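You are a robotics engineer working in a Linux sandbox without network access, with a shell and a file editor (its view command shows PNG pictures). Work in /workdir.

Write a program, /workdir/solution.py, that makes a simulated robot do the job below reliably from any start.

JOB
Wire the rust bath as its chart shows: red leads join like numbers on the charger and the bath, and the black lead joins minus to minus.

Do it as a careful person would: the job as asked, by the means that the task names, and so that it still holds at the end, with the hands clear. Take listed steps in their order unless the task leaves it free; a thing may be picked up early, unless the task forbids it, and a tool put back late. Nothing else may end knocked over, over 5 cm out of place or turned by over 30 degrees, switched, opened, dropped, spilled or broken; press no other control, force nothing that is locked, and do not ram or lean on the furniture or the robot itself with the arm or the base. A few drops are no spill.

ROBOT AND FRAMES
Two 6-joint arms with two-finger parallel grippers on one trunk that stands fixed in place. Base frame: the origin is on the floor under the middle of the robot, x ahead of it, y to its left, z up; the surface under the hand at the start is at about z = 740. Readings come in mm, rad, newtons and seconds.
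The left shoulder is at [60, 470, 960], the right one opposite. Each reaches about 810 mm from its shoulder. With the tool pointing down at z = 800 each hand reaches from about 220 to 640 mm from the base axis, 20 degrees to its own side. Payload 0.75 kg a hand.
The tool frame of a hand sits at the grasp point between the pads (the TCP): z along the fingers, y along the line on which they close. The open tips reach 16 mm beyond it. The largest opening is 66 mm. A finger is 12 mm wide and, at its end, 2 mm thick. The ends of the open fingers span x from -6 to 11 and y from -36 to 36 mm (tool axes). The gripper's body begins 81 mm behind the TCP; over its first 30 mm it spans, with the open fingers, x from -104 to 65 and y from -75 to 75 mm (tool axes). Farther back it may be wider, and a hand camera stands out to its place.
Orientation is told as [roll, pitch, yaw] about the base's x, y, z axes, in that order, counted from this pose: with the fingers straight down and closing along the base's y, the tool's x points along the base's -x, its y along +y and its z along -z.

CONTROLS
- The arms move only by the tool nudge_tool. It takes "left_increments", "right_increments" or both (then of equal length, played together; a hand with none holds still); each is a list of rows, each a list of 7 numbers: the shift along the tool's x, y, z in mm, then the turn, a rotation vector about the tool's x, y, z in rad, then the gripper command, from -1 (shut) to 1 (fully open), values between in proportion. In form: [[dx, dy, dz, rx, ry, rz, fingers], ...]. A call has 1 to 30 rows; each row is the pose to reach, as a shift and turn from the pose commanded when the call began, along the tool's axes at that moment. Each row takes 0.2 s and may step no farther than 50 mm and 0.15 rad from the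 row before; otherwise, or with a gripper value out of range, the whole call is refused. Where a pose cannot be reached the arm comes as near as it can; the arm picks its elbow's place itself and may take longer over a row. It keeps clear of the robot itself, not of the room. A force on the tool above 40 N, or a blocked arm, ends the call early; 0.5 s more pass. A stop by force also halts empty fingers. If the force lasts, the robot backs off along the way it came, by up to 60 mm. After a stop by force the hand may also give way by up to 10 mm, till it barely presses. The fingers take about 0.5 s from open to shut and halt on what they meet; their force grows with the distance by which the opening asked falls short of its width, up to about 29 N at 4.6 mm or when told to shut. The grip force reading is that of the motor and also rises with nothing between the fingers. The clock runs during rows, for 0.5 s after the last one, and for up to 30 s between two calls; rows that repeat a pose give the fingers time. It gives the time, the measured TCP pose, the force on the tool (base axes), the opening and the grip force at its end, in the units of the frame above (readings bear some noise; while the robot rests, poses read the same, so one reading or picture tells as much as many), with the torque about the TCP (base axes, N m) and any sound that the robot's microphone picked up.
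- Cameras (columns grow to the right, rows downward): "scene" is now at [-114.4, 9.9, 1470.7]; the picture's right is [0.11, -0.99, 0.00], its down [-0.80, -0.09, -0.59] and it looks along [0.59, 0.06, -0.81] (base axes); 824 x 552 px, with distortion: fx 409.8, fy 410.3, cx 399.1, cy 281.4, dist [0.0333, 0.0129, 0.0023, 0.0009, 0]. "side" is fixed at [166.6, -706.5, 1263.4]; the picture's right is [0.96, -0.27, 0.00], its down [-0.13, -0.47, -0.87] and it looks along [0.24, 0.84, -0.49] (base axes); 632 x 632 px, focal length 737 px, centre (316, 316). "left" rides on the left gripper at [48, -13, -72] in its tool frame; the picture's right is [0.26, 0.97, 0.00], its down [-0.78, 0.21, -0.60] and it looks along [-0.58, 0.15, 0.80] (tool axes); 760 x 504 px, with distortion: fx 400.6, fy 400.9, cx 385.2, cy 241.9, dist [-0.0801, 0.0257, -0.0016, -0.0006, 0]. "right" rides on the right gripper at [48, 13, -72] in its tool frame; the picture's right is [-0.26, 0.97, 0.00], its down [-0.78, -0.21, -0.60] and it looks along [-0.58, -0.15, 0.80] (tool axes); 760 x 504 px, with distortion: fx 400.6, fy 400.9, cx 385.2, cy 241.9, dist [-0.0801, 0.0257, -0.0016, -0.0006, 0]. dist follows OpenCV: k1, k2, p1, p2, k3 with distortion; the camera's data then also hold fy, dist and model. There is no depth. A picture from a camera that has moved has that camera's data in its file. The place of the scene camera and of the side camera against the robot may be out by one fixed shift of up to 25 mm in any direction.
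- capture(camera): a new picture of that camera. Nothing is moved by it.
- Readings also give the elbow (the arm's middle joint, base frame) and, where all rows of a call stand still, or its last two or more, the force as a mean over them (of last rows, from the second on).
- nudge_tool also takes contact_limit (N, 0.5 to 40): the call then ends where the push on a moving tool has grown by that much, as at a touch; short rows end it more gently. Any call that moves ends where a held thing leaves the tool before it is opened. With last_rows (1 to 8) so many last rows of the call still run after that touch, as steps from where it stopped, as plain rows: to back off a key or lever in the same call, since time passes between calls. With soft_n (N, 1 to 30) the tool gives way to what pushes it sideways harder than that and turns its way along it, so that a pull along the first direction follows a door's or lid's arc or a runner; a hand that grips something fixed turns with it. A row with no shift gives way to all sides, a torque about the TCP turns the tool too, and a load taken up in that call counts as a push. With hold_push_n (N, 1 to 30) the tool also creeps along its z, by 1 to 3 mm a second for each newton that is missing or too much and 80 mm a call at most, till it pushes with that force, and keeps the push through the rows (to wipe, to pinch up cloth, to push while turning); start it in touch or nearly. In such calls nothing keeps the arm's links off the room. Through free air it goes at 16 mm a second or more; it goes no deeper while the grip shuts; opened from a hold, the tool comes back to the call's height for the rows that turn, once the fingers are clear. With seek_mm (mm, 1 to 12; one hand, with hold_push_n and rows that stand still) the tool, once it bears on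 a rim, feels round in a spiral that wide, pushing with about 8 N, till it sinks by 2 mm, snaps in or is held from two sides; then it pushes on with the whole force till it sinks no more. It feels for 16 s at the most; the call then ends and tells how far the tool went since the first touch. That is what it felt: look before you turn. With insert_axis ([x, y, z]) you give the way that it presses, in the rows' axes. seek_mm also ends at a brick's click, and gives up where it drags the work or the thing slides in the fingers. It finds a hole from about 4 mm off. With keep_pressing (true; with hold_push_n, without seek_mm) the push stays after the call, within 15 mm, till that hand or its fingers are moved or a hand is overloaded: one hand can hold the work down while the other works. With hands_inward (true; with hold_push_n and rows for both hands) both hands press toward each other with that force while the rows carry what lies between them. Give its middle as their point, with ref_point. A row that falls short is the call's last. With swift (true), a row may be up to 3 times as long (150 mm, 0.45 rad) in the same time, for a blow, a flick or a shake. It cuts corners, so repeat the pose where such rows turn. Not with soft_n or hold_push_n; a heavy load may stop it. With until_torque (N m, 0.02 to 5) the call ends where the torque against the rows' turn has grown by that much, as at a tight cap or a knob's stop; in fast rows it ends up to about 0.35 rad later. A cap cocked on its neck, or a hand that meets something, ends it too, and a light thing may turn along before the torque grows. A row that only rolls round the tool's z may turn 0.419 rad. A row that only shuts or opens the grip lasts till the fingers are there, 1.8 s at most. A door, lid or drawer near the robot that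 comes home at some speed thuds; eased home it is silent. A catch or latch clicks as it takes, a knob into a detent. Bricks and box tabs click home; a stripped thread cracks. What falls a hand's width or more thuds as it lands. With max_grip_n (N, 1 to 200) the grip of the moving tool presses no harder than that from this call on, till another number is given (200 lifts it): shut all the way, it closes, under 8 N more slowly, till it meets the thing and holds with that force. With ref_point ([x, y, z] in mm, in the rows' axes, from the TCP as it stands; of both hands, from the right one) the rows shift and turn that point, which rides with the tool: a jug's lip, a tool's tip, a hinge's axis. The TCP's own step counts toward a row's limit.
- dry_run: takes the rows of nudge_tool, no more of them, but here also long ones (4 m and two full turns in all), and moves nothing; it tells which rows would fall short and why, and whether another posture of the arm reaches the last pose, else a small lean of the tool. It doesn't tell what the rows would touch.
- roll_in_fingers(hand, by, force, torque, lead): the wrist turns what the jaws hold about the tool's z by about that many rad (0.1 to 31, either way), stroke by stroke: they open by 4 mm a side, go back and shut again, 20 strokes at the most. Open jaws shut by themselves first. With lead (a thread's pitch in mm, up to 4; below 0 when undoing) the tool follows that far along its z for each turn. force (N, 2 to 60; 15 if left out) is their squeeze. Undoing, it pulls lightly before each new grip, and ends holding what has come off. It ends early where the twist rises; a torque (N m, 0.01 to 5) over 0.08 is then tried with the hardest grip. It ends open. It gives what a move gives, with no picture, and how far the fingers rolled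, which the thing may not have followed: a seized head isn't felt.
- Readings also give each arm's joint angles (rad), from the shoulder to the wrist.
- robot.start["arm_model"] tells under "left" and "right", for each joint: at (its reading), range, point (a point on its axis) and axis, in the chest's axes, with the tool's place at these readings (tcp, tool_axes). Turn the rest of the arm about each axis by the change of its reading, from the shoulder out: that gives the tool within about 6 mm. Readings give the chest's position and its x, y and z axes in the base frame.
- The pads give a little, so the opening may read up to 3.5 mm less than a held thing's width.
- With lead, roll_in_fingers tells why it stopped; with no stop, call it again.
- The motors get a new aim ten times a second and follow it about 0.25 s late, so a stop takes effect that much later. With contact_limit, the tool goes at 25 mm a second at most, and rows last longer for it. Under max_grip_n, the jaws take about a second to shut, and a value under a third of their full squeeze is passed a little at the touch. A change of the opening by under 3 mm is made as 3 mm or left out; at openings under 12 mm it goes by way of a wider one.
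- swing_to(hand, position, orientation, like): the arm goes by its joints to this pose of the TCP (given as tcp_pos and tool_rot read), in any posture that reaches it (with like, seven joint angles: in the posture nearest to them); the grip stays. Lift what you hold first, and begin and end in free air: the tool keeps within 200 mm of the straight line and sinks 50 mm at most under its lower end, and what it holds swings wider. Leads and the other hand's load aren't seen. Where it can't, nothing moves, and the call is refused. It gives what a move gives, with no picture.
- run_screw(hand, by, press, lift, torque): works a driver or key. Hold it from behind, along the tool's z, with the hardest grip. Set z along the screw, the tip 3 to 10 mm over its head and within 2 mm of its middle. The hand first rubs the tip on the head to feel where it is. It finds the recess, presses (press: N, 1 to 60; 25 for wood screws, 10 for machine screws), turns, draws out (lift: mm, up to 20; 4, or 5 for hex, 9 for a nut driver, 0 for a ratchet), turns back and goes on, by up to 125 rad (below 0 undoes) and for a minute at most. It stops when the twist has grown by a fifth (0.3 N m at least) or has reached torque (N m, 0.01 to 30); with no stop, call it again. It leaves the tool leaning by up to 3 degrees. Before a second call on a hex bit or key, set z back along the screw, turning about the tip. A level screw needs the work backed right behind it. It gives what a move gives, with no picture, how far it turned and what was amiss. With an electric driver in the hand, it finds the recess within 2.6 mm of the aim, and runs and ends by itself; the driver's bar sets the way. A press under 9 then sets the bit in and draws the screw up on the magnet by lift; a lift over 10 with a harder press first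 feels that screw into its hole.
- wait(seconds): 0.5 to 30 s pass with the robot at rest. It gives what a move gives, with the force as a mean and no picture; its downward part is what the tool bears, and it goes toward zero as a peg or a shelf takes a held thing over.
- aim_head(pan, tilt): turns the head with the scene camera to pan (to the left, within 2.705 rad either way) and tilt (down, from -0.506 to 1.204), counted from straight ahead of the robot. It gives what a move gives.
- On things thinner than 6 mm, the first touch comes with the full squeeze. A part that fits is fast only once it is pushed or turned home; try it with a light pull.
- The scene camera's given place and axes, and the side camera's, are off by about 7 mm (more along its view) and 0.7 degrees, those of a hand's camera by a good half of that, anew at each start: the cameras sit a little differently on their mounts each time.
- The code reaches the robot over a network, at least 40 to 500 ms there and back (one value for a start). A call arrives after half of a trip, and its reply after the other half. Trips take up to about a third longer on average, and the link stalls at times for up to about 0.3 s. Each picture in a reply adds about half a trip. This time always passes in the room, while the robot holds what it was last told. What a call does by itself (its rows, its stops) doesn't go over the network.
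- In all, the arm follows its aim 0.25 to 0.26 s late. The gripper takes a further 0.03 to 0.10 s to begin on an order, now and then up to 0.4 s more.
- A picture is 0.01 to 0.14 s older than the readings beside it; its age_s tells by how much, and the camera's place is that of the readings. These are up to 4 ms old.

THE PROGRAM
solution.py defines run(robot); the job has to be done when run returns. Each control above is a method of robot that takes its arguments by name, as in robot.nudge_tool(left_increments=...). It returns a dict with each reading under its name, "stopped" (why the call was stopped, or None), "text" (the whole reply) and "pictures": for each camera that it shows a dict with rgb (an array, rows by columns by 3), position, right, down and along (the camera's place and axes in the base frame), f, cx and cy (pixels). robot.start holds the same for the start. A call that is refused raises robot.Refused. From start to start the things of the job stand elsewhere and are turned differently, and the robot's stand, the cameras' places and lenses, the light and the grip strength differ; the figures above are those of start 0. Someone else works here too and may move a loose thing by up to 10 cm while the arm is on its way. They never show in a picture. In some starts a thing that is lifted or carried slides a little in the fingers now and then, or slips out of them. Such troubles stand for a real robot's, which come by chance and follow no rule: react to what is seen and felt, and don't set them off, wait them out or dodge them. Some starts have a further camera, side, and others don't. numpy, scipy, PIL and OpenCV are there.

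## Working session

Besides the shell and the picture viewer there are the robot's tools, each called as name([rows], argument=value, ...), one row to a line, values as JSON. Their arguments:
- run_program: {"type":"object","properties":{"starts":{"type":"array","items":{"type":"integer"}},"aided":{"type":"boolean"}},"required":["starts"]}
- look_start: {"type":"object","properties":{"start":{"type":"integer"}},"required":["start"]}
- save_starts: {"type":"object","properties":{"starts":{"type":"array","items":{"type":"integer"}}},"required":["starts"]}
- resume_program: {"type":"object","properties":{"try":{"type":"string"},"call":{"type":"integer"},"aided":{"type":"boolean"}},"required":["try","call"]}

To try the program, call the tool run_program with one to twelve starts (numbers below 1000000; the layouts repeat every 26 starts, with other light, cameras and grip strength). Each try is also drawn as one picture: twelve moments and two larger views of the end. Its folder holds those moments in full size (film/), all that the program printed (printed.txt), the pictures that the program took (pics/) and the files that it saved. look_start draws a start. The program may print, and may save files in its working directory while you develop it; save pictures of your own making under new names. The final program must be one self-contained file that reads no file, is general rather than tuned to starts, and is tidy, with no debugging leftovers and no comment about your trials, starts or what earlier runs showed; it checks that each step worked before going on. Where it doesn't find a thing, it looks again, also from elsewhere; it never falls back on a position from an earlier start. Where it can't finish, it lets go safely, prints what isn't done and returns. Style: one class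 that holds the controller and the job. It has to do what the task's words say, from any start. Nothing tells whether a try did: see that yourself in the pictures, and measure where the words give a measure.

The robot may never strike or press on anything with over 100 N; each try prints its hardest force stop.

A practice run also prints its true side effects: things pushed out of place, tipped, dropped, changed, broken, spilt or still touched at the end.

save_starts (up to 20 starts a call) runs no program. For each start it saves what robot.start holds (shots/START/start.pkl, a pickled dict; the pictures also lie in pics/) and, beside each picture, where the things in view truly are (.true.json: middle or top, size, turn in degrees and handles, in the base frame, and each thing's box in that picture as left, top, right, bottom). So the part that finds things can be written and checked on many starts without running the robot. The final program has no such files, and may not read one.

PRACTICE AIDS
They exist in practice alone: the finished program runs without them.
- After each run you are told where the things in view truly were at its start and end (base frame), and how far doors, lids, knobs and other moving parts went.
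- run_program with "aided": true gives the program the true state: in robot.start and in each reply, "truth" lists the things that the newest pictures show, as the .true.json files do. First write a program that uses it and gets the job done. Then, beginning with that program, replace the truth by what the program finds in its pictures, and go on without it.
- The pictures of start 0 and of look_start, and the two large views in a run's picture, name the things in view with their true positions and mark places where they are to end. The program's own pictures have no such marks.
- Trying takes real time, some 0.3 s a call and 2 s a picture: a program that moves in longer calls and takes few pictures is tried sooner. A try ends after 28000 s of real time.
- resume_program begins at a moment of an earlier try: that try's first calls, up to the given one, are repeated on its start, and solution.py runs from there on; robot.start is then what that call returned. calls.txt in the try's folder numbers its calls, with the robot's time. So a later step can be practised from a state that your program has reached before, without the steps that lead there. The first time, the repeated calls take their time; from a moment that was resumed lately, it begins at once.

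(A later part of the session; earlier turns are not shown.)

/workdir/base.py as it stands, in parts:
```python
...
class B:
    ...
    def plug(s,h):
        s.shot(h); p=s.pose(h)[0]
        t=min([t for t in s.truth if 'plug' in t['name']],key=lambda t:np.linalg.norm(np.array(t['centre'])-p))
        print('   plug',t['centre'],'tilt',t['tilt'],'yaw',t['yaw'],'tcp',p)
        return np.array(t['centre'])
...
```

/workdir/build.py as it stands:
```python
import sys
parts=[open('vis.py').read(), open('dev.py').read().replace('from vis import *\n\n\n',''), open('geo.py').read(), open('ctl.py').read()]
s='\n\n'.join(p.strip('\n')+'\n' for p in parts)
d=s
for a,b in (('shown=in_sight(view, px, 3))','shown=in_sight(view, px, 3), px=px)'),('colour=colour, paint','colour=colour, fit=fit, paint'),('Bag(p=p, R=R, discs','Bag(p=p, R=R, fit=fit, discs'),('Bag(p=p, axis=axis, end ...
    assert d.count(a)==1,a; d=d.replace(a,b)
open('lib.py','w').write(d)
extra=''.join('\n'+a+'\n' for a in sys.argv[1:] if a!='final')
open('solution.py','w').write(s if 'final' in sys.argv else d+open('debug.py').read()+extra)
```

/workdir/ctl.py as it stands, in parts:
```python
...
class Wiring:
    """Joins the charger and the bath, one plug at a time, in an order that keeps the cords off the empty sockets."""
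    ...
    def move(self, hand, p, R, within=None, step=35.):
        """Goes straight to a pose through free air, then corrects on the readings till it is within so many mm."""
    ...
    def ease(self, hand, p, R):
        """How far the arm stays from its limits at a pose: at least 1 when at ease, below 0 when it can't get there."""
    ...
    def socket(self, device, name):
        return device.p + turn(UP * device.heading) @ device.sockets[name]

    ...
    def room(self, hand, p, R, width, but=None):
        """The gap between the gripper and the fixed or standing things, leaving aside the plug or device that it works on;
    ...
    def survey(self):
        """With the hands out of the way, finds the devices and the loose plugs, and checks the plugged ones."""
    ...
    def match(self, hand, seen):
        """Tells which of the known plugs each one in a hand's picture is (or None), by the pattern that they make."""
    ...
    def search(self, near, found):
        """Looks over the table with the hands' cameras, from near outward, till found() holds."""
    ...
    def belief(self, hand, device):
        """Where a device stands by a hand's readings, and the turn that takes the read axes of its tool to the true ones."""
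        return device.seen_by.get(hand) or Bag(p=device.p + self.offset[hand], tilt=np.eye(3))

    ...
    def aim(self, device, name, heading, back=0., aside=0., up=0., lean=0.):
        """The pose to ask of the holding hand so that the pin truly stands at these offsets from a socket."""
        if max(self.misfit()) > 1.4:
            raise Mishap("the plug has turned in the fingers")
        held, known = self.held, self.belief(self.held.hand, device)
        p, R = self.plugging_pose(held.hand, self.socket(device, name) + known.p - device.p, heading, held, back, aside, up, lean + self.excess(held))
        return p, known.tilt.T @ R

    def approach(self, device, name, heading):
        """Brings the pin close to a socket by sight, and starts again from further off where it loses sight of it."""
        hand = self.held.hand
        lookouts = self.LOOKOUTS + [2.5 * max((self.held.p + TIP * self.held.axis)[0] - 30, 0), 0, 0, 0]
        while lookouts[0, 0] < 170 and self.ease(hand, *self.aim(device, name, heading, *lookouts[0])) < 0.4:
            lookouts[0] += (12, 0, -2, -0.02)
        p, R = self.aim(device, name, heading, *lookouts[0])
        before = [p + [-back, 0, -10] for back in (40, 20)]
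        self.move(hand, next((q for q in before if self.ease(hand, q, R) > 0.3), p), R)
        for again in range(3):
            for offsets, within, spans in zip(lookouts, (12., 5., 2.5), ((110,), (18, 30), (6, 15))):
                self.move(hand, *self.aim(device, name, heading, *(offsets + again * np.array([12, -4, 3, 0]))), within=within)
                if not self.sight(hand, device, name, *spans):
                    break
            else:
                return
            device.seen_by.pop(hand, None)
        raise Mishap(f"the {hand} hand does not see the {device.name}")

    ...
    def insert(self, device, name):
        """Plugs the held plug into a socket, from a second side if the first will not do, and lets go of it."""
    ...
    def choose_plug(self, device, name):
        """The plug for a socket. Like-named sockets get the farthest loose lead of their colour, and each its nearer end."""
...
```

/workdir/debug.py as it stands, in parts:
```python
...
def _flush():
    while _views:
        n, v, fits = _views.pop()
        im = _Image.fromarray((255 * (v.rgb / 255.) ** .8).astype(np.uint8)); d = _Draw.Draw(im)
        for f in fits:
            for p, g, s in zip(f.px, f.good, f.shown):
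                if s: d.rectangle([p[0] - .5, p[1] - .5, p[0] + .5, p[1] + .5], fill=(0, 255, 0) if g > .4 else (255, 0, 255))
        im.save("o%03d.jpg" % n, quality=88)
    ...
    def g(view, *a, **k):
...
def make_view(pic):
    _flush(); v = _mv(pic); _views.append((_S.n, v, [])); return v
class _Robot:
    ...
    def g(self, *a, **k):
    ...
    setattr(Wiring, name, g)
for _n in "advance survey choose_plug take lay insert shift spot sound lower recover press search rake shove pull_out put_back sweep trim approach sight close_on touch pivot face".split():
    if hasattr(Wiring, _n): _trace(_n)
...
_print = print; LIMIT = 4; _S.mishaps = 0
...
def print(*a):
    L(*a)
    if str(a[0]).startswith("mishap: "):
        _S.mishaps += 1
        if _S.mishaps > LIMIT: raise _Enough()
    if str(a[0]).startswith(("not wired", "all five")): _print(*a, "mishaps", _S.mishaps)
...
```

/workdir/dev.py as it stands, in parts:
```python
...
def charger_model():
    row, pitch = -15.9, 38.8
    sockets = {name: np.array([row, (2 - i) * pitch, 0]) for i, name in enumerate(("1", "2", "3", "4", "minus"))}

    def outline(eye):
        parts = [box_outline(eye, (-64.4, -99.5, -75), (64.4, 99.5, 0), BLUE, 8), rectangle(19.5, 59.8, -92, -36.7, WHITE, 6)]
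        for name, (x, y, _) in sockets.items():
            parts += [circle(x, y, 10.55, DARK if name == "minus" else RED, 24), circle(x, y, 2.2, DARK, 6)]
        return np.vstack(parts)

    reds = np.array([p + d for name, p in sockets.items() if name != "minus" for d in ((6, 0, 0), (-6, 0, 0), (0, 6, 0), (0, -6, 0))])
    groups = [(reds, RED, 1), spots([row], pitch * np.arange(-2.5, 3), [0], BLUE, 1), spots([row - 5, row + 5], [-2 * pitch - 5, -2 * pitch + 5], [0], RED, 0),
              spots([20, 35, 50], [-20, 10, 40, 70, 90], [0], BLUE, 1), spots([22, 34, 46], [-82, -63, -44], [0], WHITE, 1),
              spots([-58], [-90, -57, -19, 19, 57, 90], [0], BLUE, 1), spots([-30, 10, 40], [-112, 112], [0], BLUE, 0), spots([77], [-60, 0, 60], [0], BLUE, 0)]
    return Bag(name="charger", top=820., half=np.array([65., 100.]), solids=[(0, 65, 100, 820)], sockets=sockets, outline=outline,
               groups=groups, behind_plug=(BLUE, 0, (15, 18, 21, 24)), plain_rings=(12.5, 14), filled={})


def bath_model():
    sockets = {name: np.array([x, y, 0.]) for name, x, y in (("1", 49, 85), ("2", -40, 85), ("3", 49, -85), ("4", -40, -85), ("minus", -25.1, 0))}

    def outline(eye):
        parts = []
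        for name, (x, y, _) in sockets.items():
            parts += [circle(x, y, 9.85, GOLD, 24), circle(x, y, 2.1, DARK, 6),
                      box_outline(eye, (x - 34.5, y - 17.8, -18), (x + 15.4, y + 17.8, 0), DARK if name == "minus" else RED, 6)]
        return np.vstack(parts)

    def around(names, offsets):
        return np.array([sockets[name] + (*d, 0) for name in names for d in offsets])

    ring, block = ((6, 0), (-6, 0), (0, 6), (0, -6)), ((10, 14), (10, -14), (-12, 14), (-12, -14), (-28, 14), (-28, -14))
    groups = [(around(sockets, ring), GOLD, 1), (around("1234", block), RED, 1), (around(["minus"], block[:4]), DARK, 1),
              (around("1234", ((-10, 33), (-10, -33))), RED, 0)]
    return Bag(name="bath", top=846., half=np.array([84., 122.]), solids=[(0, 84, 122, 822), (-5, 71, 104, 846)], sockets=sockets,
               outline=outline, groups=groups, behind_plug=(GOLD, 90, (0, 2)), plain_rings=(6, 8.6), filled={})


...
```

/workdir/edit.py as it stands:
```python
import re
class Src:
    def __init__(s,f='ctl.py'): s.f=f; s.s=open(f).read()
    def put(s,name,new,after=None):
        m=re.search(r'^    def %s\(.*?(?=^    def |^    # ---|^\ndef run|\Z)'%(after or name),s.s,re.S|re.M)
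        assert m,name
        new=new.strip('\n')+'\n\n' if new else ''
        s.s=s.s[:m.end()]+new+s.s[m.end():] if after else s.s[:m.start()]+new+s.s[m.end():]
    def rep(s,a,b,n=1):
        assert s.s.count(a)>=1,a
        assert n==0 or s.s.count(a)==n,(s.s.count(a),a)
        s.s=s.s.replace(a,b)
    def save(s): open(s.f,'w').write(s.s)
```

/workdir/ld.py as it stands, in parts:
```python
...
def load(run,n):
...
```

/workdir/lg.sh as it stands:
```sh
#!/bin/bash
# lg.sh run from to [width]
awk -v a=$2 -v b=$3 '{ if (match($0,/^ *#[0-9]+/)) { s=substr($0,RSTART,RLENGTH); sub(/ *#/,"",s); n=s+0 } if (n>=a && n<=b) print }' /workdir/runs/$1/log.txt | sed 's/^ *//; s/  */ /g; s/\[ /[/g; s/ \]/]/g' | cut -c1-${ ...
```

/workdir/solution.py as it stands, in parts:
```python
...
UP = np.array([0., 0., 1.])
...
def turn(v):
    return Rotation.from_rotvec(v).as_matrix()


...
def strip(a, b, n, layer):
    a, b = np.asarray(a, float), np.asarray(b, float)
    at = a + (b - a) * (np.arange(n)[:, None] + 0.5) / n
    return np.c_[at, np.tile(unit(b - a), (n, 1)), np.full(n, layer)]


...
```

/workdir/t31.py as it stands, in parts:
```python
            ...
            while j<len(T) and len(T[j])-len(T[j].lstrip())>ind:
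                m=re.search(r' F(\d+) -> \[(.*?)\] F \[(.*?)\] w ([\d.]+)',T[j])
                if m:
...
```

View /workdir/v/a.png

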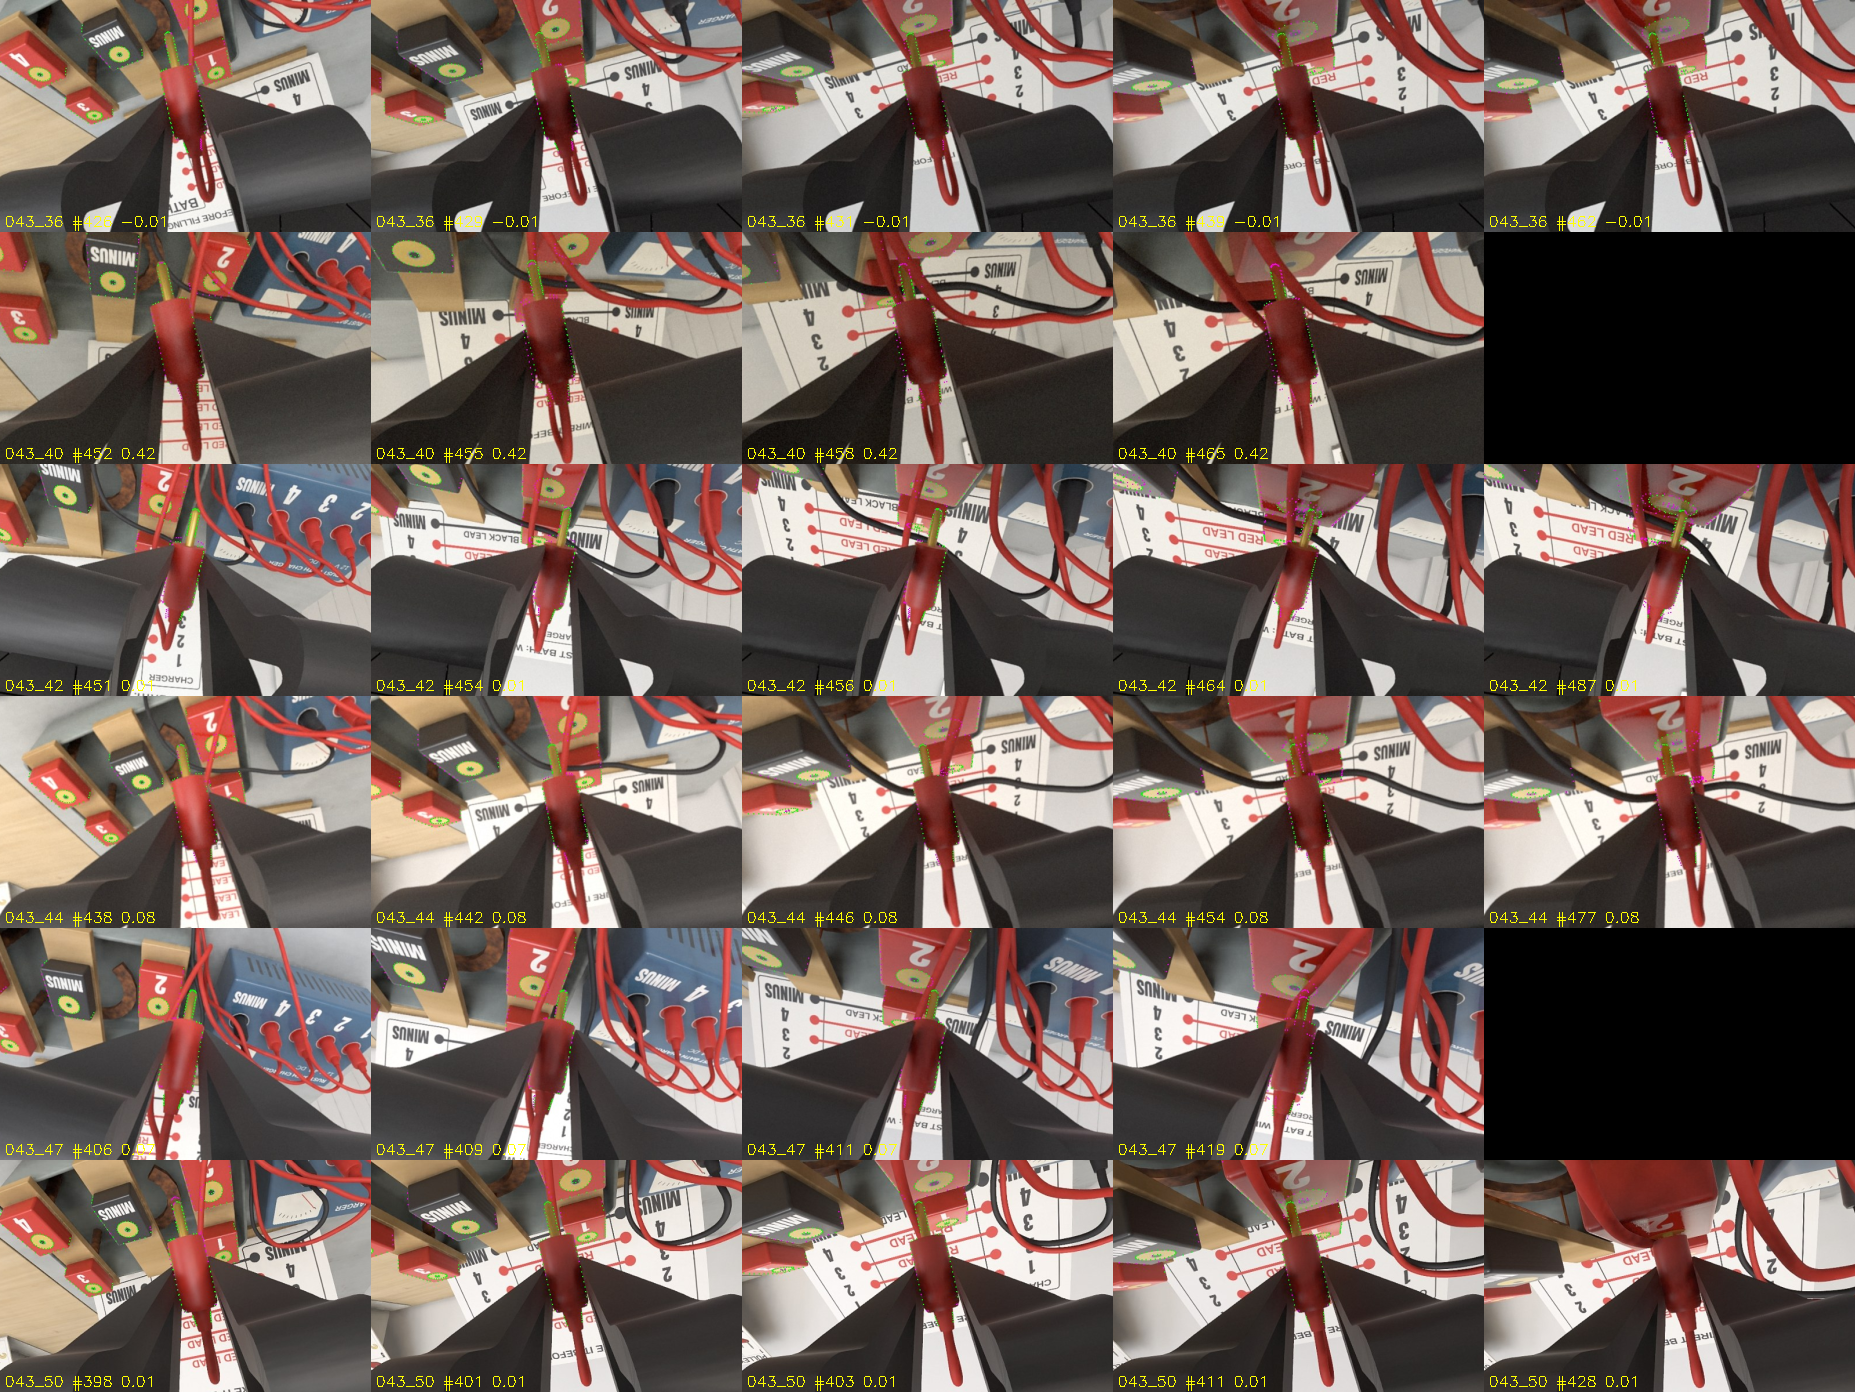

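```bash
cd /workdir && cat rs.py; ./lg.sh 043_start36 484 521 230; ./lg.sh 043_start47 411 446 150 | tail -42
```

```text
# rs.py run_start call exp.py [defs...] -> solution.py that restores the program's state at that call and runs go(w)
import sys,re,glob,pickle,base64,subprocess,numpy as np
run,n,exp=sys.argv[1],int(sys.argv[2]),sys.argv[3]
d=glob.glob('runs/'+run.replace('_','_start'))[0]
k=max(int(f[-8:-4]) for f in glob.glob(d+'/s[0-9]*.pkl') if int(f[-8:-4])<=n)
s=pickle.load(open(d+'/s%04d.pkl'%k,'rb'))
s['mount']=pickle.load(open(sorted(glob.glob(d+'/s[0-9]*.pkl'))[-1],'rb'))['mount']
st=pickle.load(open('shots/%d/start.pkl'%(int(run.split('_')[1])%26),'rb'))
s['model']=st['arm_model']; s['start']={a:b for a,b in st.items() if a not in('pictures','truth')}
T=open(d+'/log.txt').read().split('\n'); info={}
for i,l in enumerate(T):
    t=l.strip(); m=re.match(r'#(\d+)',t)
    if m and int(m.group(1))>n:
        info['stands']=T[i-1].strip()=='shove'
        for u in T[i:i+4]:
            g=re.search(r' [cm]\[(.*?)\] ->',u)
            if g: info['goal']=[float(x) for x in g.group(1).split()]; break
        break
    if t.startswith('approach'): info.update(dev=int(t.split()[1]=='bath'),name=t.split()[2],heading=float(t.split()[3]))
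    if t.startswith('lower'): info.update(hand=t.split()[1],R=[float(x) for x in re.search(r'R\[(.*?)\]',t).group(1).split()])
    if t.startswith('take'): info['plug']=[float(x) for x in re.search(r'\[(.*?)\]',t).group(1).split()]
    if t.startswith('= sounded'): info['p']=[float(x) for x in re.search(r'\[(.*?)\]',t).group(1).split()]
    if t.startswith('held'): info['slant']=float(t.split()[-1]); info['p']=[float(x) for x in re.search(r'\[(.*?)\]',t).group(1).split()]
print(k,info)
subprocess.run(['python3','build.py','LIMIT=3'])
s['devices']=[(p,h,{a:vars(b) for a,b in sb.items()},f) for p,h,sb,f in s['devices']]; s['mount']={a:vars(b) for a,b in s['mount'].items()}
open('solution.py','a').write('''
import base64
_D=_pickle.loads(base64.b64decode(%r)); INFO=%r
def run(robot):
    s=_D; real=robot.start; R=_Robot(robot)
    pic=dict(s['pic'],rgb=cv2.imdecode(s['pic']['rgb'],1)); _S.scene=s['pic']
    R.start={**s['start'],'pictures':{'left':pic,'right':pic},**({'truth':1} if 'truth' in real else {})}
    w=Wiring(R); _S.w=w; _S.n=%d; w.last=real if 'left_tcp_pos' in real else s['last']; w.offset=s['offset']; w.table=s['table']; w.mount={a:Bag(**b) for a,b in s['mount'].items()}
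    w.scene=make_view(pic); w.plugs=[Bag(**p) for p in s['plugs']]
    for p in w.plugs:
        p.mate=None if p.mate is None else w.plugs[p.mate]; p.socket=p.socket and (w.devices[p.socket[0]],p.socket[1])
    for dv,(p,h,sb,f) in zip(w.devices,s['devices']): dv.p,dv.heading,dv.seen_by,dv.filled=p,h,{a:Bag(**b) for a,b in sb.items()},{k:w.plugs[i] for k,i in f.items()}
    w.leads={k:w.plugs[i] for k,i in s['leads'].items()}
    if %r:
        I=INFO; hand=I['hand']; Q=Rotation.from_euler('ZXY',I['R'],degrees=True).as_matrix()@STRAIGHT_DOWN; a=np.radians(I['slant'])
        plug=min(w.plugs,key=lambda p:np.linalg.norm(p.p[:2]-I['plug'])); w.grip[hand]=0.
        centre=np.array(I['goal'])-(BODY+4.5)*UP-3*flat(Q[:,2])+Q@CORNER
        w.held=Bag(hand=hand,plug=plug,p=np.array(I['p']),axis=np.array([np.sin(a),0,np.cos(a)]),style=(w.TRIM,0,False),stands=(centre,Q) if I['stands'] else None,home=False,hindered=False)
    try: go(w)
    except _Enough: _print('gave up')
    except Exception: _print(_tb.format_exc()[-500:])
    _flush()
'''%(base64.b64encode(pickle.dumps(s)),info,n,n>k)+open(exp).read()+'\n'+'\n'.join(sys.argv[4:])+'\n')
#484 t743 r 5 c[460.5 -68.9 894.6] -> [460.1 -69. 890.] F [0. -1. -2.] w 21.4 
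#485 t744 r 2 c[460.5 -68.9 894.6] -> [460.3 -68.6 893.] F [0. -1. -2.] w 21.4 
#486 t748 r 3 -> [460. -67.1 895.] F [0. 2. -0.] w 5.2 {'max_grip_n': 5.0} 
#487 t750 r 7 c[460. -67.1 895.] F4 -> [460.2 -67.3 895.2] F [3. 2. 7.] w 5.2 
#488 t752 r 3 c[460. -67.1 895.2] F8 -> [459.6 -67.4 892.9] F [2. 3. 7.] w 5.9 
#489 t754 r 3 c[460. -67.1 892.9] F14 -> [458.1 -67.2 888.1] F [1. -1. 10.] w 7.5 
#490 t756 r 5 c[460. -67.1 888.1] F20 -> [458.9 -67. 887.8] F [-0. 1. 18.] w 7.5 
#491 t757 r 4 c[460. -67.1 887.8] F25 -> [458.9 -67.1 887.3] F [0. 2. 26.] w 7.5 
#492 t759 r 3 c[460. -67.1 887.3] F28 -> [458.5 -66.5 886.6] F [-1. 0. 27.] w 7.4 
#493 t760 r 2 c[460. -67.1 886.6] F28 -> [459.5 -66.4 886.8] F [-2. 0. 27.] w 7.4 
#494 t762 r 4 c[460. -67.1 886.8] F28 -> [459.5 -65.5 886.8] F [-1. -5. 27.] w 7.4 
#495 t763 r 4 c[460. -67.1 886.8] F28 -> [459.6 -67.2 886.9] F [0. 5. 25.] w 7.5 
#496 t765 r 5 c[460. -67.1 886.9] F28 -> [458.1 -66.5 886.5] F [4. -2. 26.] w 7.5 
#497 t767 r 3 c[460. -67.1 886.5] F31 -> [444.7 -67. 858.1] F [-2. -1. 4.] w 0.0 ['stopped in row 3 (right hand): the held thing left the tool; RB']
!! the right arm was stopped: stopped in row 3 (right hand): the held thing left the tool; the commanded pose is now the measured one
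!! the right arm was stopped: stopped in row 3 (right hand): the held thing left the tool; the commanded pose is now the measured one
!! the right arm was stopped: stopped in row 3 (right hand): the held thing left the tool; the commanded pose is now the measured one
mishap: the right arm was stopped: stopped in row 3 (right hand): the held thing left the tool; the commanded pose is now the measured one
recover
put_back
pull_out
#498 t768 r 3 c[460. -67.1 886.5] F31 -> [444.8 -66.6 858.6] F [0. 1. 0.] w 21.8 {'max_grip_n': 200.0} 
#499 t770 r 4 c[455.3 -69.2 869.9] -> [453.1 -69.4 868.3] F [2. 6. -3.] w 22.2 
#500 t771 r 2 c[455.3 -69.2 869.9] -> [455.5 -69.4 871.7] F [-2. -3. 0.] w 22.1 
#501 t773 r 3 -> [455.2 -67.8 872.5] F [-3. -2. 0.] w 13.3 {'max_grip_n': 200.0} 
#502 t775 r 7 c[455.2 -68.5 876.5] F-2 -> [456.1 -68.3 872.9] F [1. 5. -2.] w 13.3 
#503 t777 r 7 c[455.3 -67.1 876.9] F-5 -> [455.8 -68.3 877.4] F [-3. -6. -7.] w 13.3 
#504 t780 r 9 c[455.2 -68.5 881.4] F-8 -> [457.2 -68.8 875.6] F [3. 6. -11.] w 13.3 
#505 t783 r 8 c[455.3 -67.1 879.6] F-11 -> [460.4 -70.9 888.7] F [-2. -7. -10.] w 13.6 
#506 t786 r 11 c[455.2 -68.5 892.7] F-14 -> [459.9 -68.1 874.1] F [8. 12. -11.] w 13.6 
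#507 t789 r 11 c[455.3 -67.1 878.1] F-17 -> [463.3 -68.3 899.1] F [-1. -7. -10.] w 13.8 
#508 t790 r 2 c[463.3 -68.3 899.1] -> [460.5 -67.9 881.2] F [3. 7. -11.] w 13.6 
= True
#509 t792 r 3 m[424. -88.7 948.1] -> [439.4 -88.4 875.5] F [-3. -5. -1.] w 13.8 ['stops so far: 1', 'stopped in row 3 (right hand): the arm was blocked; RB']
!! the right arm was stopped: stopped in row 3 (right hand): the arm was blocked; the commanded pose is now the measured one
the right arm was stopped: stopped in row 3 (right hand): the arm was blocked; the commanded pose is now the measured one
put_back
pull_out
#510 t794 r 7 c[439.3 -89. 879.5] F-2 -> [443.5 -86.2 875.6] F [3. 4. -5.] w 13.6 ['stops so far: 1']
#511 t796 r 8 c[439.5 -87.8 879.6] F-5 -> [442.7 -85. 880.3] F [-2. -4. -9.] w 13.6 ['stops so far: 1']
#512 t799 r 9 c[439.3 -89. 884.3] F-8 -> [442. -84.6 876.2] F [3. 6. -12.] w 13.6 ['stops so far: 1']
#513 t802 r 9 c[439.5 -87.8 880.2] F-11 -> [445.7 -83.3 890.2] F [-3. -6. -9.] w 13.6 ['stops so far: 1']
#514 t805 r 12 c[439.3 -89. 894.2] F-14 -> [443.7 -81.1 876.4] F [7. 13. -11.] w 13.6 ['stops so far: 1']
#515 t808 r 12 c[439.5 -87.8 880.4] F-17 -> [447.5 -82.2 901.1] F [-2. -6. -10.] w 13.8 ['stops so far: 1']
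#516 t810 r 2 c[447.5 -82.2 901.1] -> [446. -77.2 891.6] F [2. 6. -10.] w 13.6 ['stops so far: 1']
= True
#517 t811 r 3 m[418.3 -109.7 965.5] -> [425.2 -106.3 878.7] F [-5. -5. 4.] w 13.4 ['stops so far: 2', 'stopped in row 3 (right hand): the arm was blocked; RB']
!! the right arm was stopped: stopped in row 3 (right hand): the arm was blocked; the commanded pose is now the measured one
the right arm was stopped: stopped in row 3 (right hand): the arm was blocked; the commanded pose is now the measured one
#518 t813 r 3 m[418.3 -109.7 965.5] -> [425.8 -104.1 879.2] F [-2. -3. 0.] w 30.2 {'max_grip_n': 200.0} ['stops so far: 2']
survey
#519 t814 r 3 m[404.6 -125.3 950.] -> [407. -122.5 940.1] F [2. 4. -1.] w 30.2 ['stops so far: 2']
#520 t817 r 8 m[300. -430. 1030.] -> [297.7 -431.3 1031.1] F [-0. 0. -2.] w 66.0 ['stops so far: 2']
#521 pic scene 
dev charger [501.9 103.5 819.4] [-0. -0. -0.7] d [-0.2 -0.3 -0.1] score 0.64 [16, 16, 17, 16, 11]
dev bath [492.3 -180.2 847.7] [-0.2 -0.2 8.1] d [-15.6 -37.8 0.3] score 0.78 [28, 16, 27, 29, 28]
plugs R[275 -179 747]84/96 K[337 -288 748]63/89 R[354 -284 747]65/84 R[391 -295 747]62/84 R[567 -16 748]27/50 R[374 -199 747]25/44 K[340 -274 747]21/47
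plugs R[492 144 827]40/65 R[494 183 828]40/65 R[488 106 828]36/63 R[485 68 828]30/56 R[512 108 827]23/42
= stands cminus c4 c3 c2 c1 loose ['plugK[337. -288.]', 'plugR[308. -231.]?', 'plugR[391. -295.]', 'plugR[354. -284.]', 'plugR[275. -179.]']
advance bath 2
choose_plug bath 2
= plugR[308. -231.]
search [307.9 -231.4 747.5] <function Wiring.advance.<locals>.<lambda> at 0x7f3a8802d8a0>
#423 t546 l 4 c[441.9 102.9 882.3] F1 -> [443.6 106.5 881.4] F [-3. 5. 3.] w 12.6 
#424 t547 l 3 c[443.7 97.8 882.3] F1 -> [444.7 101.6 881.] F [-2. 6. 1.] w 12.6 
#425 t548 l 3 c[447.8 94.2 882.3] F1 -> [448.1 96.1 881.3] F [-3. 4. 2.] w 12.4 
#426 t550 l 3 c[453.1 93.2 882.3] F1 -> [452.5 94.7 881.4] F [-3. 3. 3.] w 12.4 
#427 t551 l 3 c[458.2 95. 882.3] F1 -> [457.7 95.3 881.5] F [-4. 4. 3.] w 12.4 
#428 t552 l 3 c[461.8 99.1 882.3] F1 -> [462.1 97.3 881.6] F [-0. 0. 3.] w 12.4 
#429 t554 l 5 c[462.8 104.4 882.3] F1 -> [461.8 101.2 881.5] F [2. -5. 1.] w 12.2 
#430 t555 l 3 c[461.1 109.6 882.3] F1 -> [460.6 107.2 881.4] F [1. -6. 0.] w 12.2 
#431 t556 l 3 c[457. 113.1 882.3] F1 -> [457.5 113.3 881.1] F [3. -5. 0.] w 12.2 
#432 t558 l 3 c[451.6 114.2 882.3] F1 -> [452.9 115.3 880.3] F [3. -3. 1.] w 12.2 
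#433 t559 l 3 c[446.5 112.4 882.3] F1 -> [448.4 115.1 879.1] F [3. -3. -0.] w 12.2 
touch bath 2 0.07
#434 t560 l 2 c[448.4 115.1 891.3] -> [448. 116.6 885.5] F [-0. -0. -2.] w 12.2 
#435 t561 l 3 c[451.9 110.2 891.3] -> [451.8 110.9 894.9] F [-3. 3. 1.] w 12.2 
lower left [451.9 110.2 882.3] R[6. -3. -48.] 2
#436 t562 l 2 c[451.9 110.2 888.3] -> [453.4 109.3 890.8] F [-2. 2. 1.] w 12.2 
#437 t563 l 2 c[451.9 110.2 885.8] -> [451.6 110.3 884.6] F [0. -1. 1.] w 12.2 
#438 t564 l 2 c[451.9 110.2 883.3] -> [451.7 111.9 882.8] F [1. 1. 1.] w 12.2 
#439 t566 l 2 c[451.9 110.2 880.8] -> [451.6 110.5 881.2] F [-2. 2. 2.] w 12.2 
#440 t567 l 2 c[451.9 110.2 878.3] -> [452.4 110. 879.2] F [0. -1. 2.] w 12.2 
#441 t568 l 2 c[451.9 110.2 875.8] -> [452.9 110.1 879.3] F [0. -1. 4.] w 12.2 
= -3.01
#442 t570 l 2 c[452.9 110.1 879.3] F3 -> [451.9 111.6 874.1] F [0. 1. 1.] w 0.0 ['stopped in row 2 (left hand): the held thing left the tool; RB']
!! the plug slipped out of the fingers
!! the plug slipped out of the fingers
!! the plug slipped out of the fingers
mishap: the plug slipped out of the fingers
recover
#443 t571 l 3 c[452.9 110.1 879.3] F3 -> [451. 111.9 873.8] F [-0. 0. -1.] w 29.9 {'max_grip_n': 200.0} 
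survey
#444 t572 l 3 m[428.9 132.2 950.] -> [431.7 130.5 941.4] F [3. -4. -1.] w 29.9 
#445 t574 l 8 m[300. 430. 1030.] -> [296.9 431.3 1028.4] F [0. 0. -2.] w 66.0 
#446 pic scene 
dev charger [507.2 270.6 819.1] [-0. -0. 0.1] d [0.1 -0.4 -0.] score 0.60 [17, 16, 13, 11, 9]
dev bath [521.5 20.9 848.] [-0. -0.2 -0.] d [-0.2 0. 0.3] score 0.86 [27, 29, 29, 29, 28]
plugs R[301 -29 747]92/99 K[325 -130 747]88/98 R[362 -111 747]81/96 R[401 -126 747]81/95 K[534 -105 747]45/59 K[579 145 747]22/43 R[566 176 748]20/42 
plugs R[493 310 827]40/65 R[492 348 828]40/65 R[494 234 828]25/59 R[494 273 827]33/50 R[513 241 827]27/54 R[501 198 828]29/44
= stands cminus c4 c3 c2 c1 loose ['plugR[401. -126.]', 'plugK[325. -130.]', 'plugR[362. -111.]', 'plugR[452. 112.]?', 'plugR[301. -29.]']
advance bath 2
choose_plug bath 2
= plugR[452. 112.]
search [451.9 111.6 747.5] <function Wiring.advance.<locals>.<lambda> at 0x7f4be817ff60>
```

```bash
cd /workdir && cat > rs2.py <<'E'
# rs2.py exp.py run_start:call ... -> solution.py that restores the state of whichever of these moments is resumed, and runs go(w)
import sys,re,glob,pickle,base64,subprocess,numpy as np
exp=sys.argv[1]; ALL=[]
for arg in sys.argv[2:]:
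    run,n=arg.split(':'); n=int(n); d='runs/'+run.replace('_','_start')
    k=max(int(f[-8:-4]) for f in glob.glob(d+'/s[0-9]*.pkl') if int(f[-8:-4])<=n)
    s=pickle.load(open(d+'/s%04d.pkl'%k,'rb'))
    s['mount']=pickle.load(open(sorted(glob.glob(d+'/s[0-9]*.pkl'))[-1],'rb'))['mount']
    st=pickle.load(open('shots/%d/start.pkl'%(int(run.split('_')[1])%26),'rb'))
    s['start']={a:b for a,b in st.items() if a not in('pictures','truth')}
    T=open(d+'/log.txt').read().split('\n'); info={'n':n,'k':k}
    for i,l in enumerate(T):
        t=l.strip(); m=re.match(r'#(\d+)',t)
        if m and int(m.group(1))==n and '->' in t: info['at']=[float(x) for x in re.search(r'-> \[(.*?)\]',t).group(1).split()]
        if m and int(m.group(1))>n+1: break
        if t.startswith('advance') and (not m): info.update(dev=int(t.split()[1]=='bath'),name=t.split()[2])
        if t.startswith('lower'): info.update(hand=t.split()[1])
        if t.startswith('take'): info['plug']=[float(x) for x in re.search(r'\[(.*?)\]',t).group(1).split()]
        if t.startswith('held'): info['slant']=float(t.split()[-1]); info['p']=[float(x) for x in re.search(r'\[(.*?)\]',t).group(1).split()]
        if t.startswith('mount'): s['offset']=dict(zip(('left','right'),[np.array([float(x) for x in g.split(',')]) for g in re.findall(r'array\(\[(.*?)\]\)',t.split('offset')[1])])) if n>k else s['offset']
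    print(arg,info)
    s['devices']=[(p,h,{a:vars(b) for a,b in sb.items()},f) for p,h,sb,f in s['devices']]; s['mount']={a:vars(b) for a,b in s['mount'].items()}
    s['info']=info; ALL.append(s)
subprocess.run(['python3','build.py','LIMIT=2'])
open('solution.py','a').write('''
import base64
_ALL=_pickle.loads(base64.b64decode(%r))
def run(robot):
    global INFO
    real=robot.start; R=_Robot(robot)
    def off(s):
        I=s['info']
        if 'left_tcp_pos' in real: return np.linalg.norm(np.array(real[I['hand']+'_tcp_pos'])-I['at']) if 'at' in I else 1e9
        return np.linalg.norm(np.array(real['pictures']['scene']['position'])-s['pic']['position'])+(I['n']>I['k'])*99+abs(cv2.imdecode(s['pic']['rgb'],1)*1.-real['pictures']['scene']['rgb']).mean()
    s=min(_ALL,key=off); INFO=I=s['info']
    pic=dict(s['pic'],rgb=cv2.imdecode(s['pic']['rgb'],1)); _S.scene=s['pic']
    R.start={**s['start'],'pictures':{'left':pic,'right':pic},**({'truth':1} if 'truth' in real else {})}
    w=Wiring(R); _S.w=w; _S.n=I['n']; w.last=real if 'left_tcp_pos' in real else s['last']; w.offset=s['offset']; w.table=s['table']; w.mount={a:Bag(**b) for a,b in s['mount'].items()}
    w.scene=make_view(pic); w.plugs=[Bag(**p) for p in s['plugs']]
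    for p in w.plugs:
        p.mate=None if p.mate is None else w.plugs[p.mate]; p.socket=p.socket and (w.devices[p.socket[0]],p.socket[1])
    for dv,(p,h,sb,f) in zip(w.devices,s['devices']): dv.p,dv.heading,dv.seen_by,dv.filled=p,h,{a:Bag(**b) for a,b in sb.items()},{k:w.plugs[i] for k,i in f.items()}
    w.leads={k:w.plugs[i] for k,i in s['leads'].items()}
    if I['n']>I['k']:
        hand=I['hand']; a=np.radians(I['slant']); plug=w.choose_plug(w.devices[I['dev']],I['name']); w.grip[hand]=0.; plug.stirred=plug.mate.stirred=True
        w.held=Bag(hand=hand,plug=plug,p=np.array(I['p']),axis=np.array([np.sin(a),0,np.cos(a)]),style=(w.TRIM,0,False),stands=None,home=False,hindered=False)
    try: go(w)
    except _Enough: _print('gave up')
    except Exception: _print(_tb.format_exc()[-500:])
    _flush()
'''%(base64.b64encode(pickle.dumps(ALL)),)+open(exp).read()+'\n')
E
cp ctl.py ctl_v9.py; cat > ed12.py <<'E'
from edit import Src
s=Src('ctl.py')
s.rep('''            for offsets, within, spans in zip(lookouts, (12., 5., 2.5), ((110,), (18, 30), (6, 15))):
''','''            for offsets, within, spans in zip(lookouts, (12., 5., 2.5), ((110,), (18, 30), (6, 15))):
                if offsets[2] < 20 and name in device.near:
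                    self.drape(device, name, heading)
''')
s.put('drape','''    def drape(self, device, name, heading):
        """Carries the plug on past a socket, to the right of it, and back. Its own slack cord trails under it, and so comes
        to lie beside the socket's block."""
        hand, axes = self.held.hand, turn(UP * device.heading)
        p, R = self.aim(device, name, heading)
        shift = self.belief(hand, device).p - device.p
        ahead = [p + axes @ [far, -42, 14] for far in (55, 40, 25, 10)]
        ahead = [q for q in ahead if self.ease(hand, q, R) > 0.1 and self.room(hand, q - shift, R, 14, device) > 2]
        for q in [p + axes @ [-40, -42, 30], *ahead[:1], p + axes @ [-10, -36, 12]]:
            self.move(hand, q, R)
''',after='aim')
s.save()
t=open('dev.py').read()
t=t.replace('plain_rings=(12.5, 14), filled={})','plain_rings=(12.5, 14), near=(), filled={})').replace('plain_rings=(6, 8.6), filled={})','plain_rings=(6, 8.6), near=("2", "minus"), filled={})')
open('dev.py','w').write(t)
t=open('debug.py').read().replace('pivot face"','pivot face drape"'); open('debug.py','w').write(t)
E
python3 ed12.py; cat > y2.py <<'E'
def go(w):
    w.insert(w.devices[INFO['dev']],INFO['name'])
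    _print('home',w.devices[INFO['dev']].filled[INFO['name']].home)
    w.survey()
E
python3 ev.py 043_start42 3 5 | cut -c1-300; python3 rs2.py y2.py 043_34:395 043_36:422 043_40:448 043_44:434 043_47:402 043_50:394
```

```text
== runs/043_start42
#425 bath 2: TlR[351 -47] Ib2#448 sweep !!#487 the plug has turned in the fingers put_back pull_out lay
#510 bath 2: TrR[274 27] Ib2#543 !!#543 the right hand can't get at the socket put_back pull_out lay
#573 bath 2: TlR[289 51] Ib2#611 p SNAP z857
043_34:395 {'n': 395, 'k': 359, 'dev': 1, 'name': '2', 'plug': [348.0, -141.0], 'hand': 'right', 'slant': 55.3, 'p': [3.1, -0.7, 12.1], 'at': [366.1, -151.1, 802.5]}
043_36:422 {'n': 422, 'k': 388, 'dev': 1, 'name': '2', 'plug': [308.0, -231.0], 'hand': 'right', 'slant': 61.6, 'p': [3.5, -0.5, 12.5], 'at': [253.4, -143.8, 812.6]}
043_40:448 {'n': 448, 'k': 411, 'dev': 1, 'name': '2', 'plug': [315.0, -81.0], 'hand': 'right', 'slant': 57.5, 'p': [2.4, -0.6, 11.4], 'at': [319.6, -78.8, 805.0]}
043_44:434 {'n': 434, 'k': 397, 'dev': 1, 'name': '2', 'plug': [353.0, -173.0], 'hand': 'right', 'slant': 52.8, 'p': [2.4, -0.4, 12.8], 'at': [372.0, -137.9, 802.0]}
043_47:402 {'n': 402, 'k': 370, 'dev': 1, 'name': '2', 'plug': [314.0, -68.0], 'hand': 'left', 'slant': 47.5, 'p': [-7.8, 0.6, 17.4], 'at': [277.5, 19.2, 815.2]}
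043_50:394 {'n': 394, 'k': 356, 'dev': 1, 'name': '2', 'plug': [324.0, -201.0], 'hand': 'right', 'slant': 58.1, 'p': [4.5, -0.4, 11.1], 'at': [266.4, -134.3, 803.1]}
```

resume_program(try="043_start36", call=422, aided=true)

```text
start 36: the program ran to its end; ended at 787 s after 88 calls; force stops 0; side effects: none; picture: runs/044_start36/film.png
truly, at the start (base frame, mm): red lead middle [243.0, 14.0, 743.0]; red banana plug middle [249.0, 283.0, 747.0], turned 178.0 degrees; red banana plug middle [238.0, -255.0, 747.0], turned 177.0 degrees; red lead middle [282.0, -13.0, 743.0]; red banana plug middle [281.0, 256.0, 747.0], turned 179.0 degrees; red banana plug middle [283.0, -282.0, 747.0], turned 178.0 degrees; red lead middle [352.0, -23.0, 743.0]; red banana plug middle [352.0, 246.0, 747.0], turned -180.0 degrees; red banana plug middle [352.0, -292.0, 747.0], turned 180.0 degrees; red lead middle [385.0, -15.0, 743.0]; red banana plug middle [385.0, 254.0, 747.0], turned -180.0 degrees; red banana plug middle [385.0, -284.0, 747.0], turned 180.0 degrees; black lead middle [313.0, -12.0, 743.0]; black banana plug middle [313.0, 257.0, 747.0], turned 179.0 degrees; black banana plug middle [314.0, -281.0, 747.0], turned 178.0 degrees; grey rust bath middle [495.0, -132.0, 793.0], turned -90.0 degrees
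truly, at the end (base frame, mm): red lead middle [395.0, 25.0, 807.0]; red banana plug middle [477.0, 191.0, 831.0], turned 22.0 degrees; red banana plug middle [265.0, -174.0, 748.0], turned 153.0 degrees; red lead middle [451.0, 9.0, 864.0]; red banana plug middle [474.0, 153.0, 831.0], turned -6.0 degrees; red banana plug middle [458.0, -46.0, 859.0], turned 161.0 degrees; red lead middle [411.0, -50.0, 806.0]; red banana plug middle [472.0, 115.0, 832.0], turned -5.0 degrees; red banana plug middle [345.0, -277.0, 748.0], turned 170.0 degrees; red lead middle [404.0, -65.0, 801.0]; red banana plug middle [469.0, 77.0, 831.0], turned -27.0 degrees; red banana plug middle [380.0, -286.0, 748.0], turned -170.0 degrees; black lead middle [413.0, -63.0, 778.0]; black banana plug middle [466.0, 39.0, 831.0], turned -2.0 degrees; black banana plug middle [329.0, -280.0, 747.0], turned -6.0 degrees; grooved sheave middle [515.0, -665.0, 748.0], turned -90.0 degrees
home True
```

resume_program(try="043_start34", call=395, aided=true)

```text
start 34: the program ran to its end; ended at 725 s after 110 calls; force stops 0; side effects: none; picture: runs/045_start34/film.png
truly, at the start (base frame, mm): red lead middle [279.0, 28.0, 743.0]; red banana plug middle [274.0, 296.0, 747.0], turned 180.0 degrees; red banana plug middle [284.0, -241.0, 747.0], turned 179.0 degrees; red lead middle [326.0, 26.0, 743.0]; red banana plug middle [318.0, 294.0, 747.0], turned -180.0 degrees; red banana plug middle [335.0, -243.0, 747.0], turned 180.0 degrees; red lead middle [402.0, 27.0, 743.0]; red banana plug middle [402.0, 296.0, 747.0], turned -180.0 degrees; red banana plug middle [402.0, -242.0, 747.0], turned 180.0 degrees; red lead middle [440.0, 29.0, 743.0];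 red banana plug middle [440.0, 298.0, 747.0], turned 179.0 degrees; red banana plug middle [440.0, -240.0, 747.0], turned 178.0 degrees; black lead middle [369.0, 30.0, 743.0]; black banana plug middle [369.0, 299.0, 747.0], turned -180.0 degrees; black banana plug middle [369.0, -239.0, 747.0], turned 180.0 degrees; grey rust bath middle [550.0, -91.0, 793.0], turned -89.0 degrees
truly, at the end (base frame, mm): red lead middle [448.0, 83.0, 807.0]; red banana plug middle [516.0, 245.0, 831.0], turned -3.0 degrees; red banana plug middle [318.0, -113.0, 748.0], turned 150.0 degrees; red lead middle [500.0, 57.0, 862.0]; red banana plug middle [516.0, 207.0, 831.0], turned -5.0 degrees; red banana plug middle [515.0, -7.0, 857.0], turned 164.0 degrees; red lead middle [457.0, -4.0, 807.0]; red banana plug middle [515.0, 169.0, 831.0], turned -6.0 degrees; red banana plug middle [391.0, -220.0, 748.0], turned 173.0 degrees; red lead middle [473.0, -2.0, 812.0]; red banana plug middle [515.0, 131.0, 831.0], turned -25.0 degrees; red banana plug middle [434.0, -206.0, 748.0], turned -180.0 degrees; black lead middle [446.0, -68.0, 800.0]; black banana plug middle [514.0, 93.0, 831.0], turned -2.0 degrees; black banana plug middle [350.0, -278.0, 748.0], turned 173.0 degrees; grooved sheave middle [565.0, -615.0, 748.0], turned -90.0 degrees
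home True
```

resume_program(try="043_start47", call=402, aided=true)

```text
start 47: the program ran to its end; ended at 561 s after 30 calls; force stops 0; side effects: none; picture: runs/046_start47/film.png
truly, at the start (base frame, mm): red lead middle [244.0, 119.0, 743.0]; red banana plug middle [241.0, 388.0, 747.0], turned 179.0 degrees; red banana plug middle [247.0, -150.0, 747.0], turned 179.0 degrees; red lead middle [277.0, 104.0, 743.0]; red banana plug middle [277.0, 373.0, 747.0], turned 179.0 degrees; red banana plug middle [277.0, -165.0, 747.0], turned 178.0 degrees; red lead middle [352.0, 127.0, 743.0]; red banana plug middle [352.0, 396.0, 747.0], turned -180.0 degrees; red banana plug middle [352.0, -142.0, 747.0], turned 180.0 degrees; red lead middle [404.0, 147.0, 743.0]; red banana plug middle [422.0, 415.0, 747.0], turned 175.0 degrees; red banana plug middle [387.0, -121.0, 747.0], turned 174.0 degrees; black lead middle [317.0, 144.0, 743.0]; black banana plug middle [321.0, 413.0, 747.0], turned 178.0 degrees; black banana plug middle [313.0, -125.0, 747.0], turned 177.0 degrees; grey rust bath middle [507.0, 21.0, 793.0], turned -87.0 degrees
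truly, at the end (base frame, mm): red lead middle [392.0, 185.0, 805.0]; red banana plug middle [479.0, 346.0, 831.0], turned 35.0 degrees; red banana plug middle [287.0, -31.0, 748.0], turned 167.0 degrees; red lead middle [458.0, 135.0, 825.0]; red banana plug middle [479.0, 308.0, 831.0], turned -1.0 degrees; red banana plug middle [456.0, 5.0, 751.0], turned -132.0 degrees; red lead middle [414.0, 108.0, 809.0]; red banana plug middle [479.0, 270.0, 831.0], turned 8.0 degrees; red banana plug middle [348.0, -113.0, 748.0], turned 176.0 degrees; red lead middle [431.0, 97.0, 782.0]; red banana plug middle [479.0, 232.0, 831.0], turned -4.0 degrees; red banana plug middle [386.0, -129.0, 748.0], turned -9.0 degrees; black lead middle [380.0, 79.0, 791.0]; black banana plug middle [480.0, 194.0, 831.0], turned -1.0 degrees; black banana plug middle [310.0, -132.0, 748.0], turned 174.0 degrees; grey rust bath middle [507.0, 21.0, 793.0], turned -87.0 degrees
                                                                 ~^^^^^^^^^^^^^^^^^^^^^^^^^^^
  File "solution.py", line 689, in creep
    self.send(hand, [self.chain(hand, change)[:2] for change in changes[-30:]], self.chain(hand, lag)[:2])
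    ~~~~~~~~~^^^^^^^^^^^^^^^^^^^^^^^^^^^^^^^^^^^^^^^^^^^^^^^^^^^^^^^^^^^^^^^^^^^^^^^^^^^^^^^^^^^^^^^^^^^^^
  File "solution.py", line 628, in send
    raise Mishap("the plug slipped out of the fingers")
<run_path>.Mishap: the plug slipped out of the fingers
```

```bash
cd /workdir; ls runs | tail -4
```

```text
043_start51
044_start36
045_start34
046_start47
```

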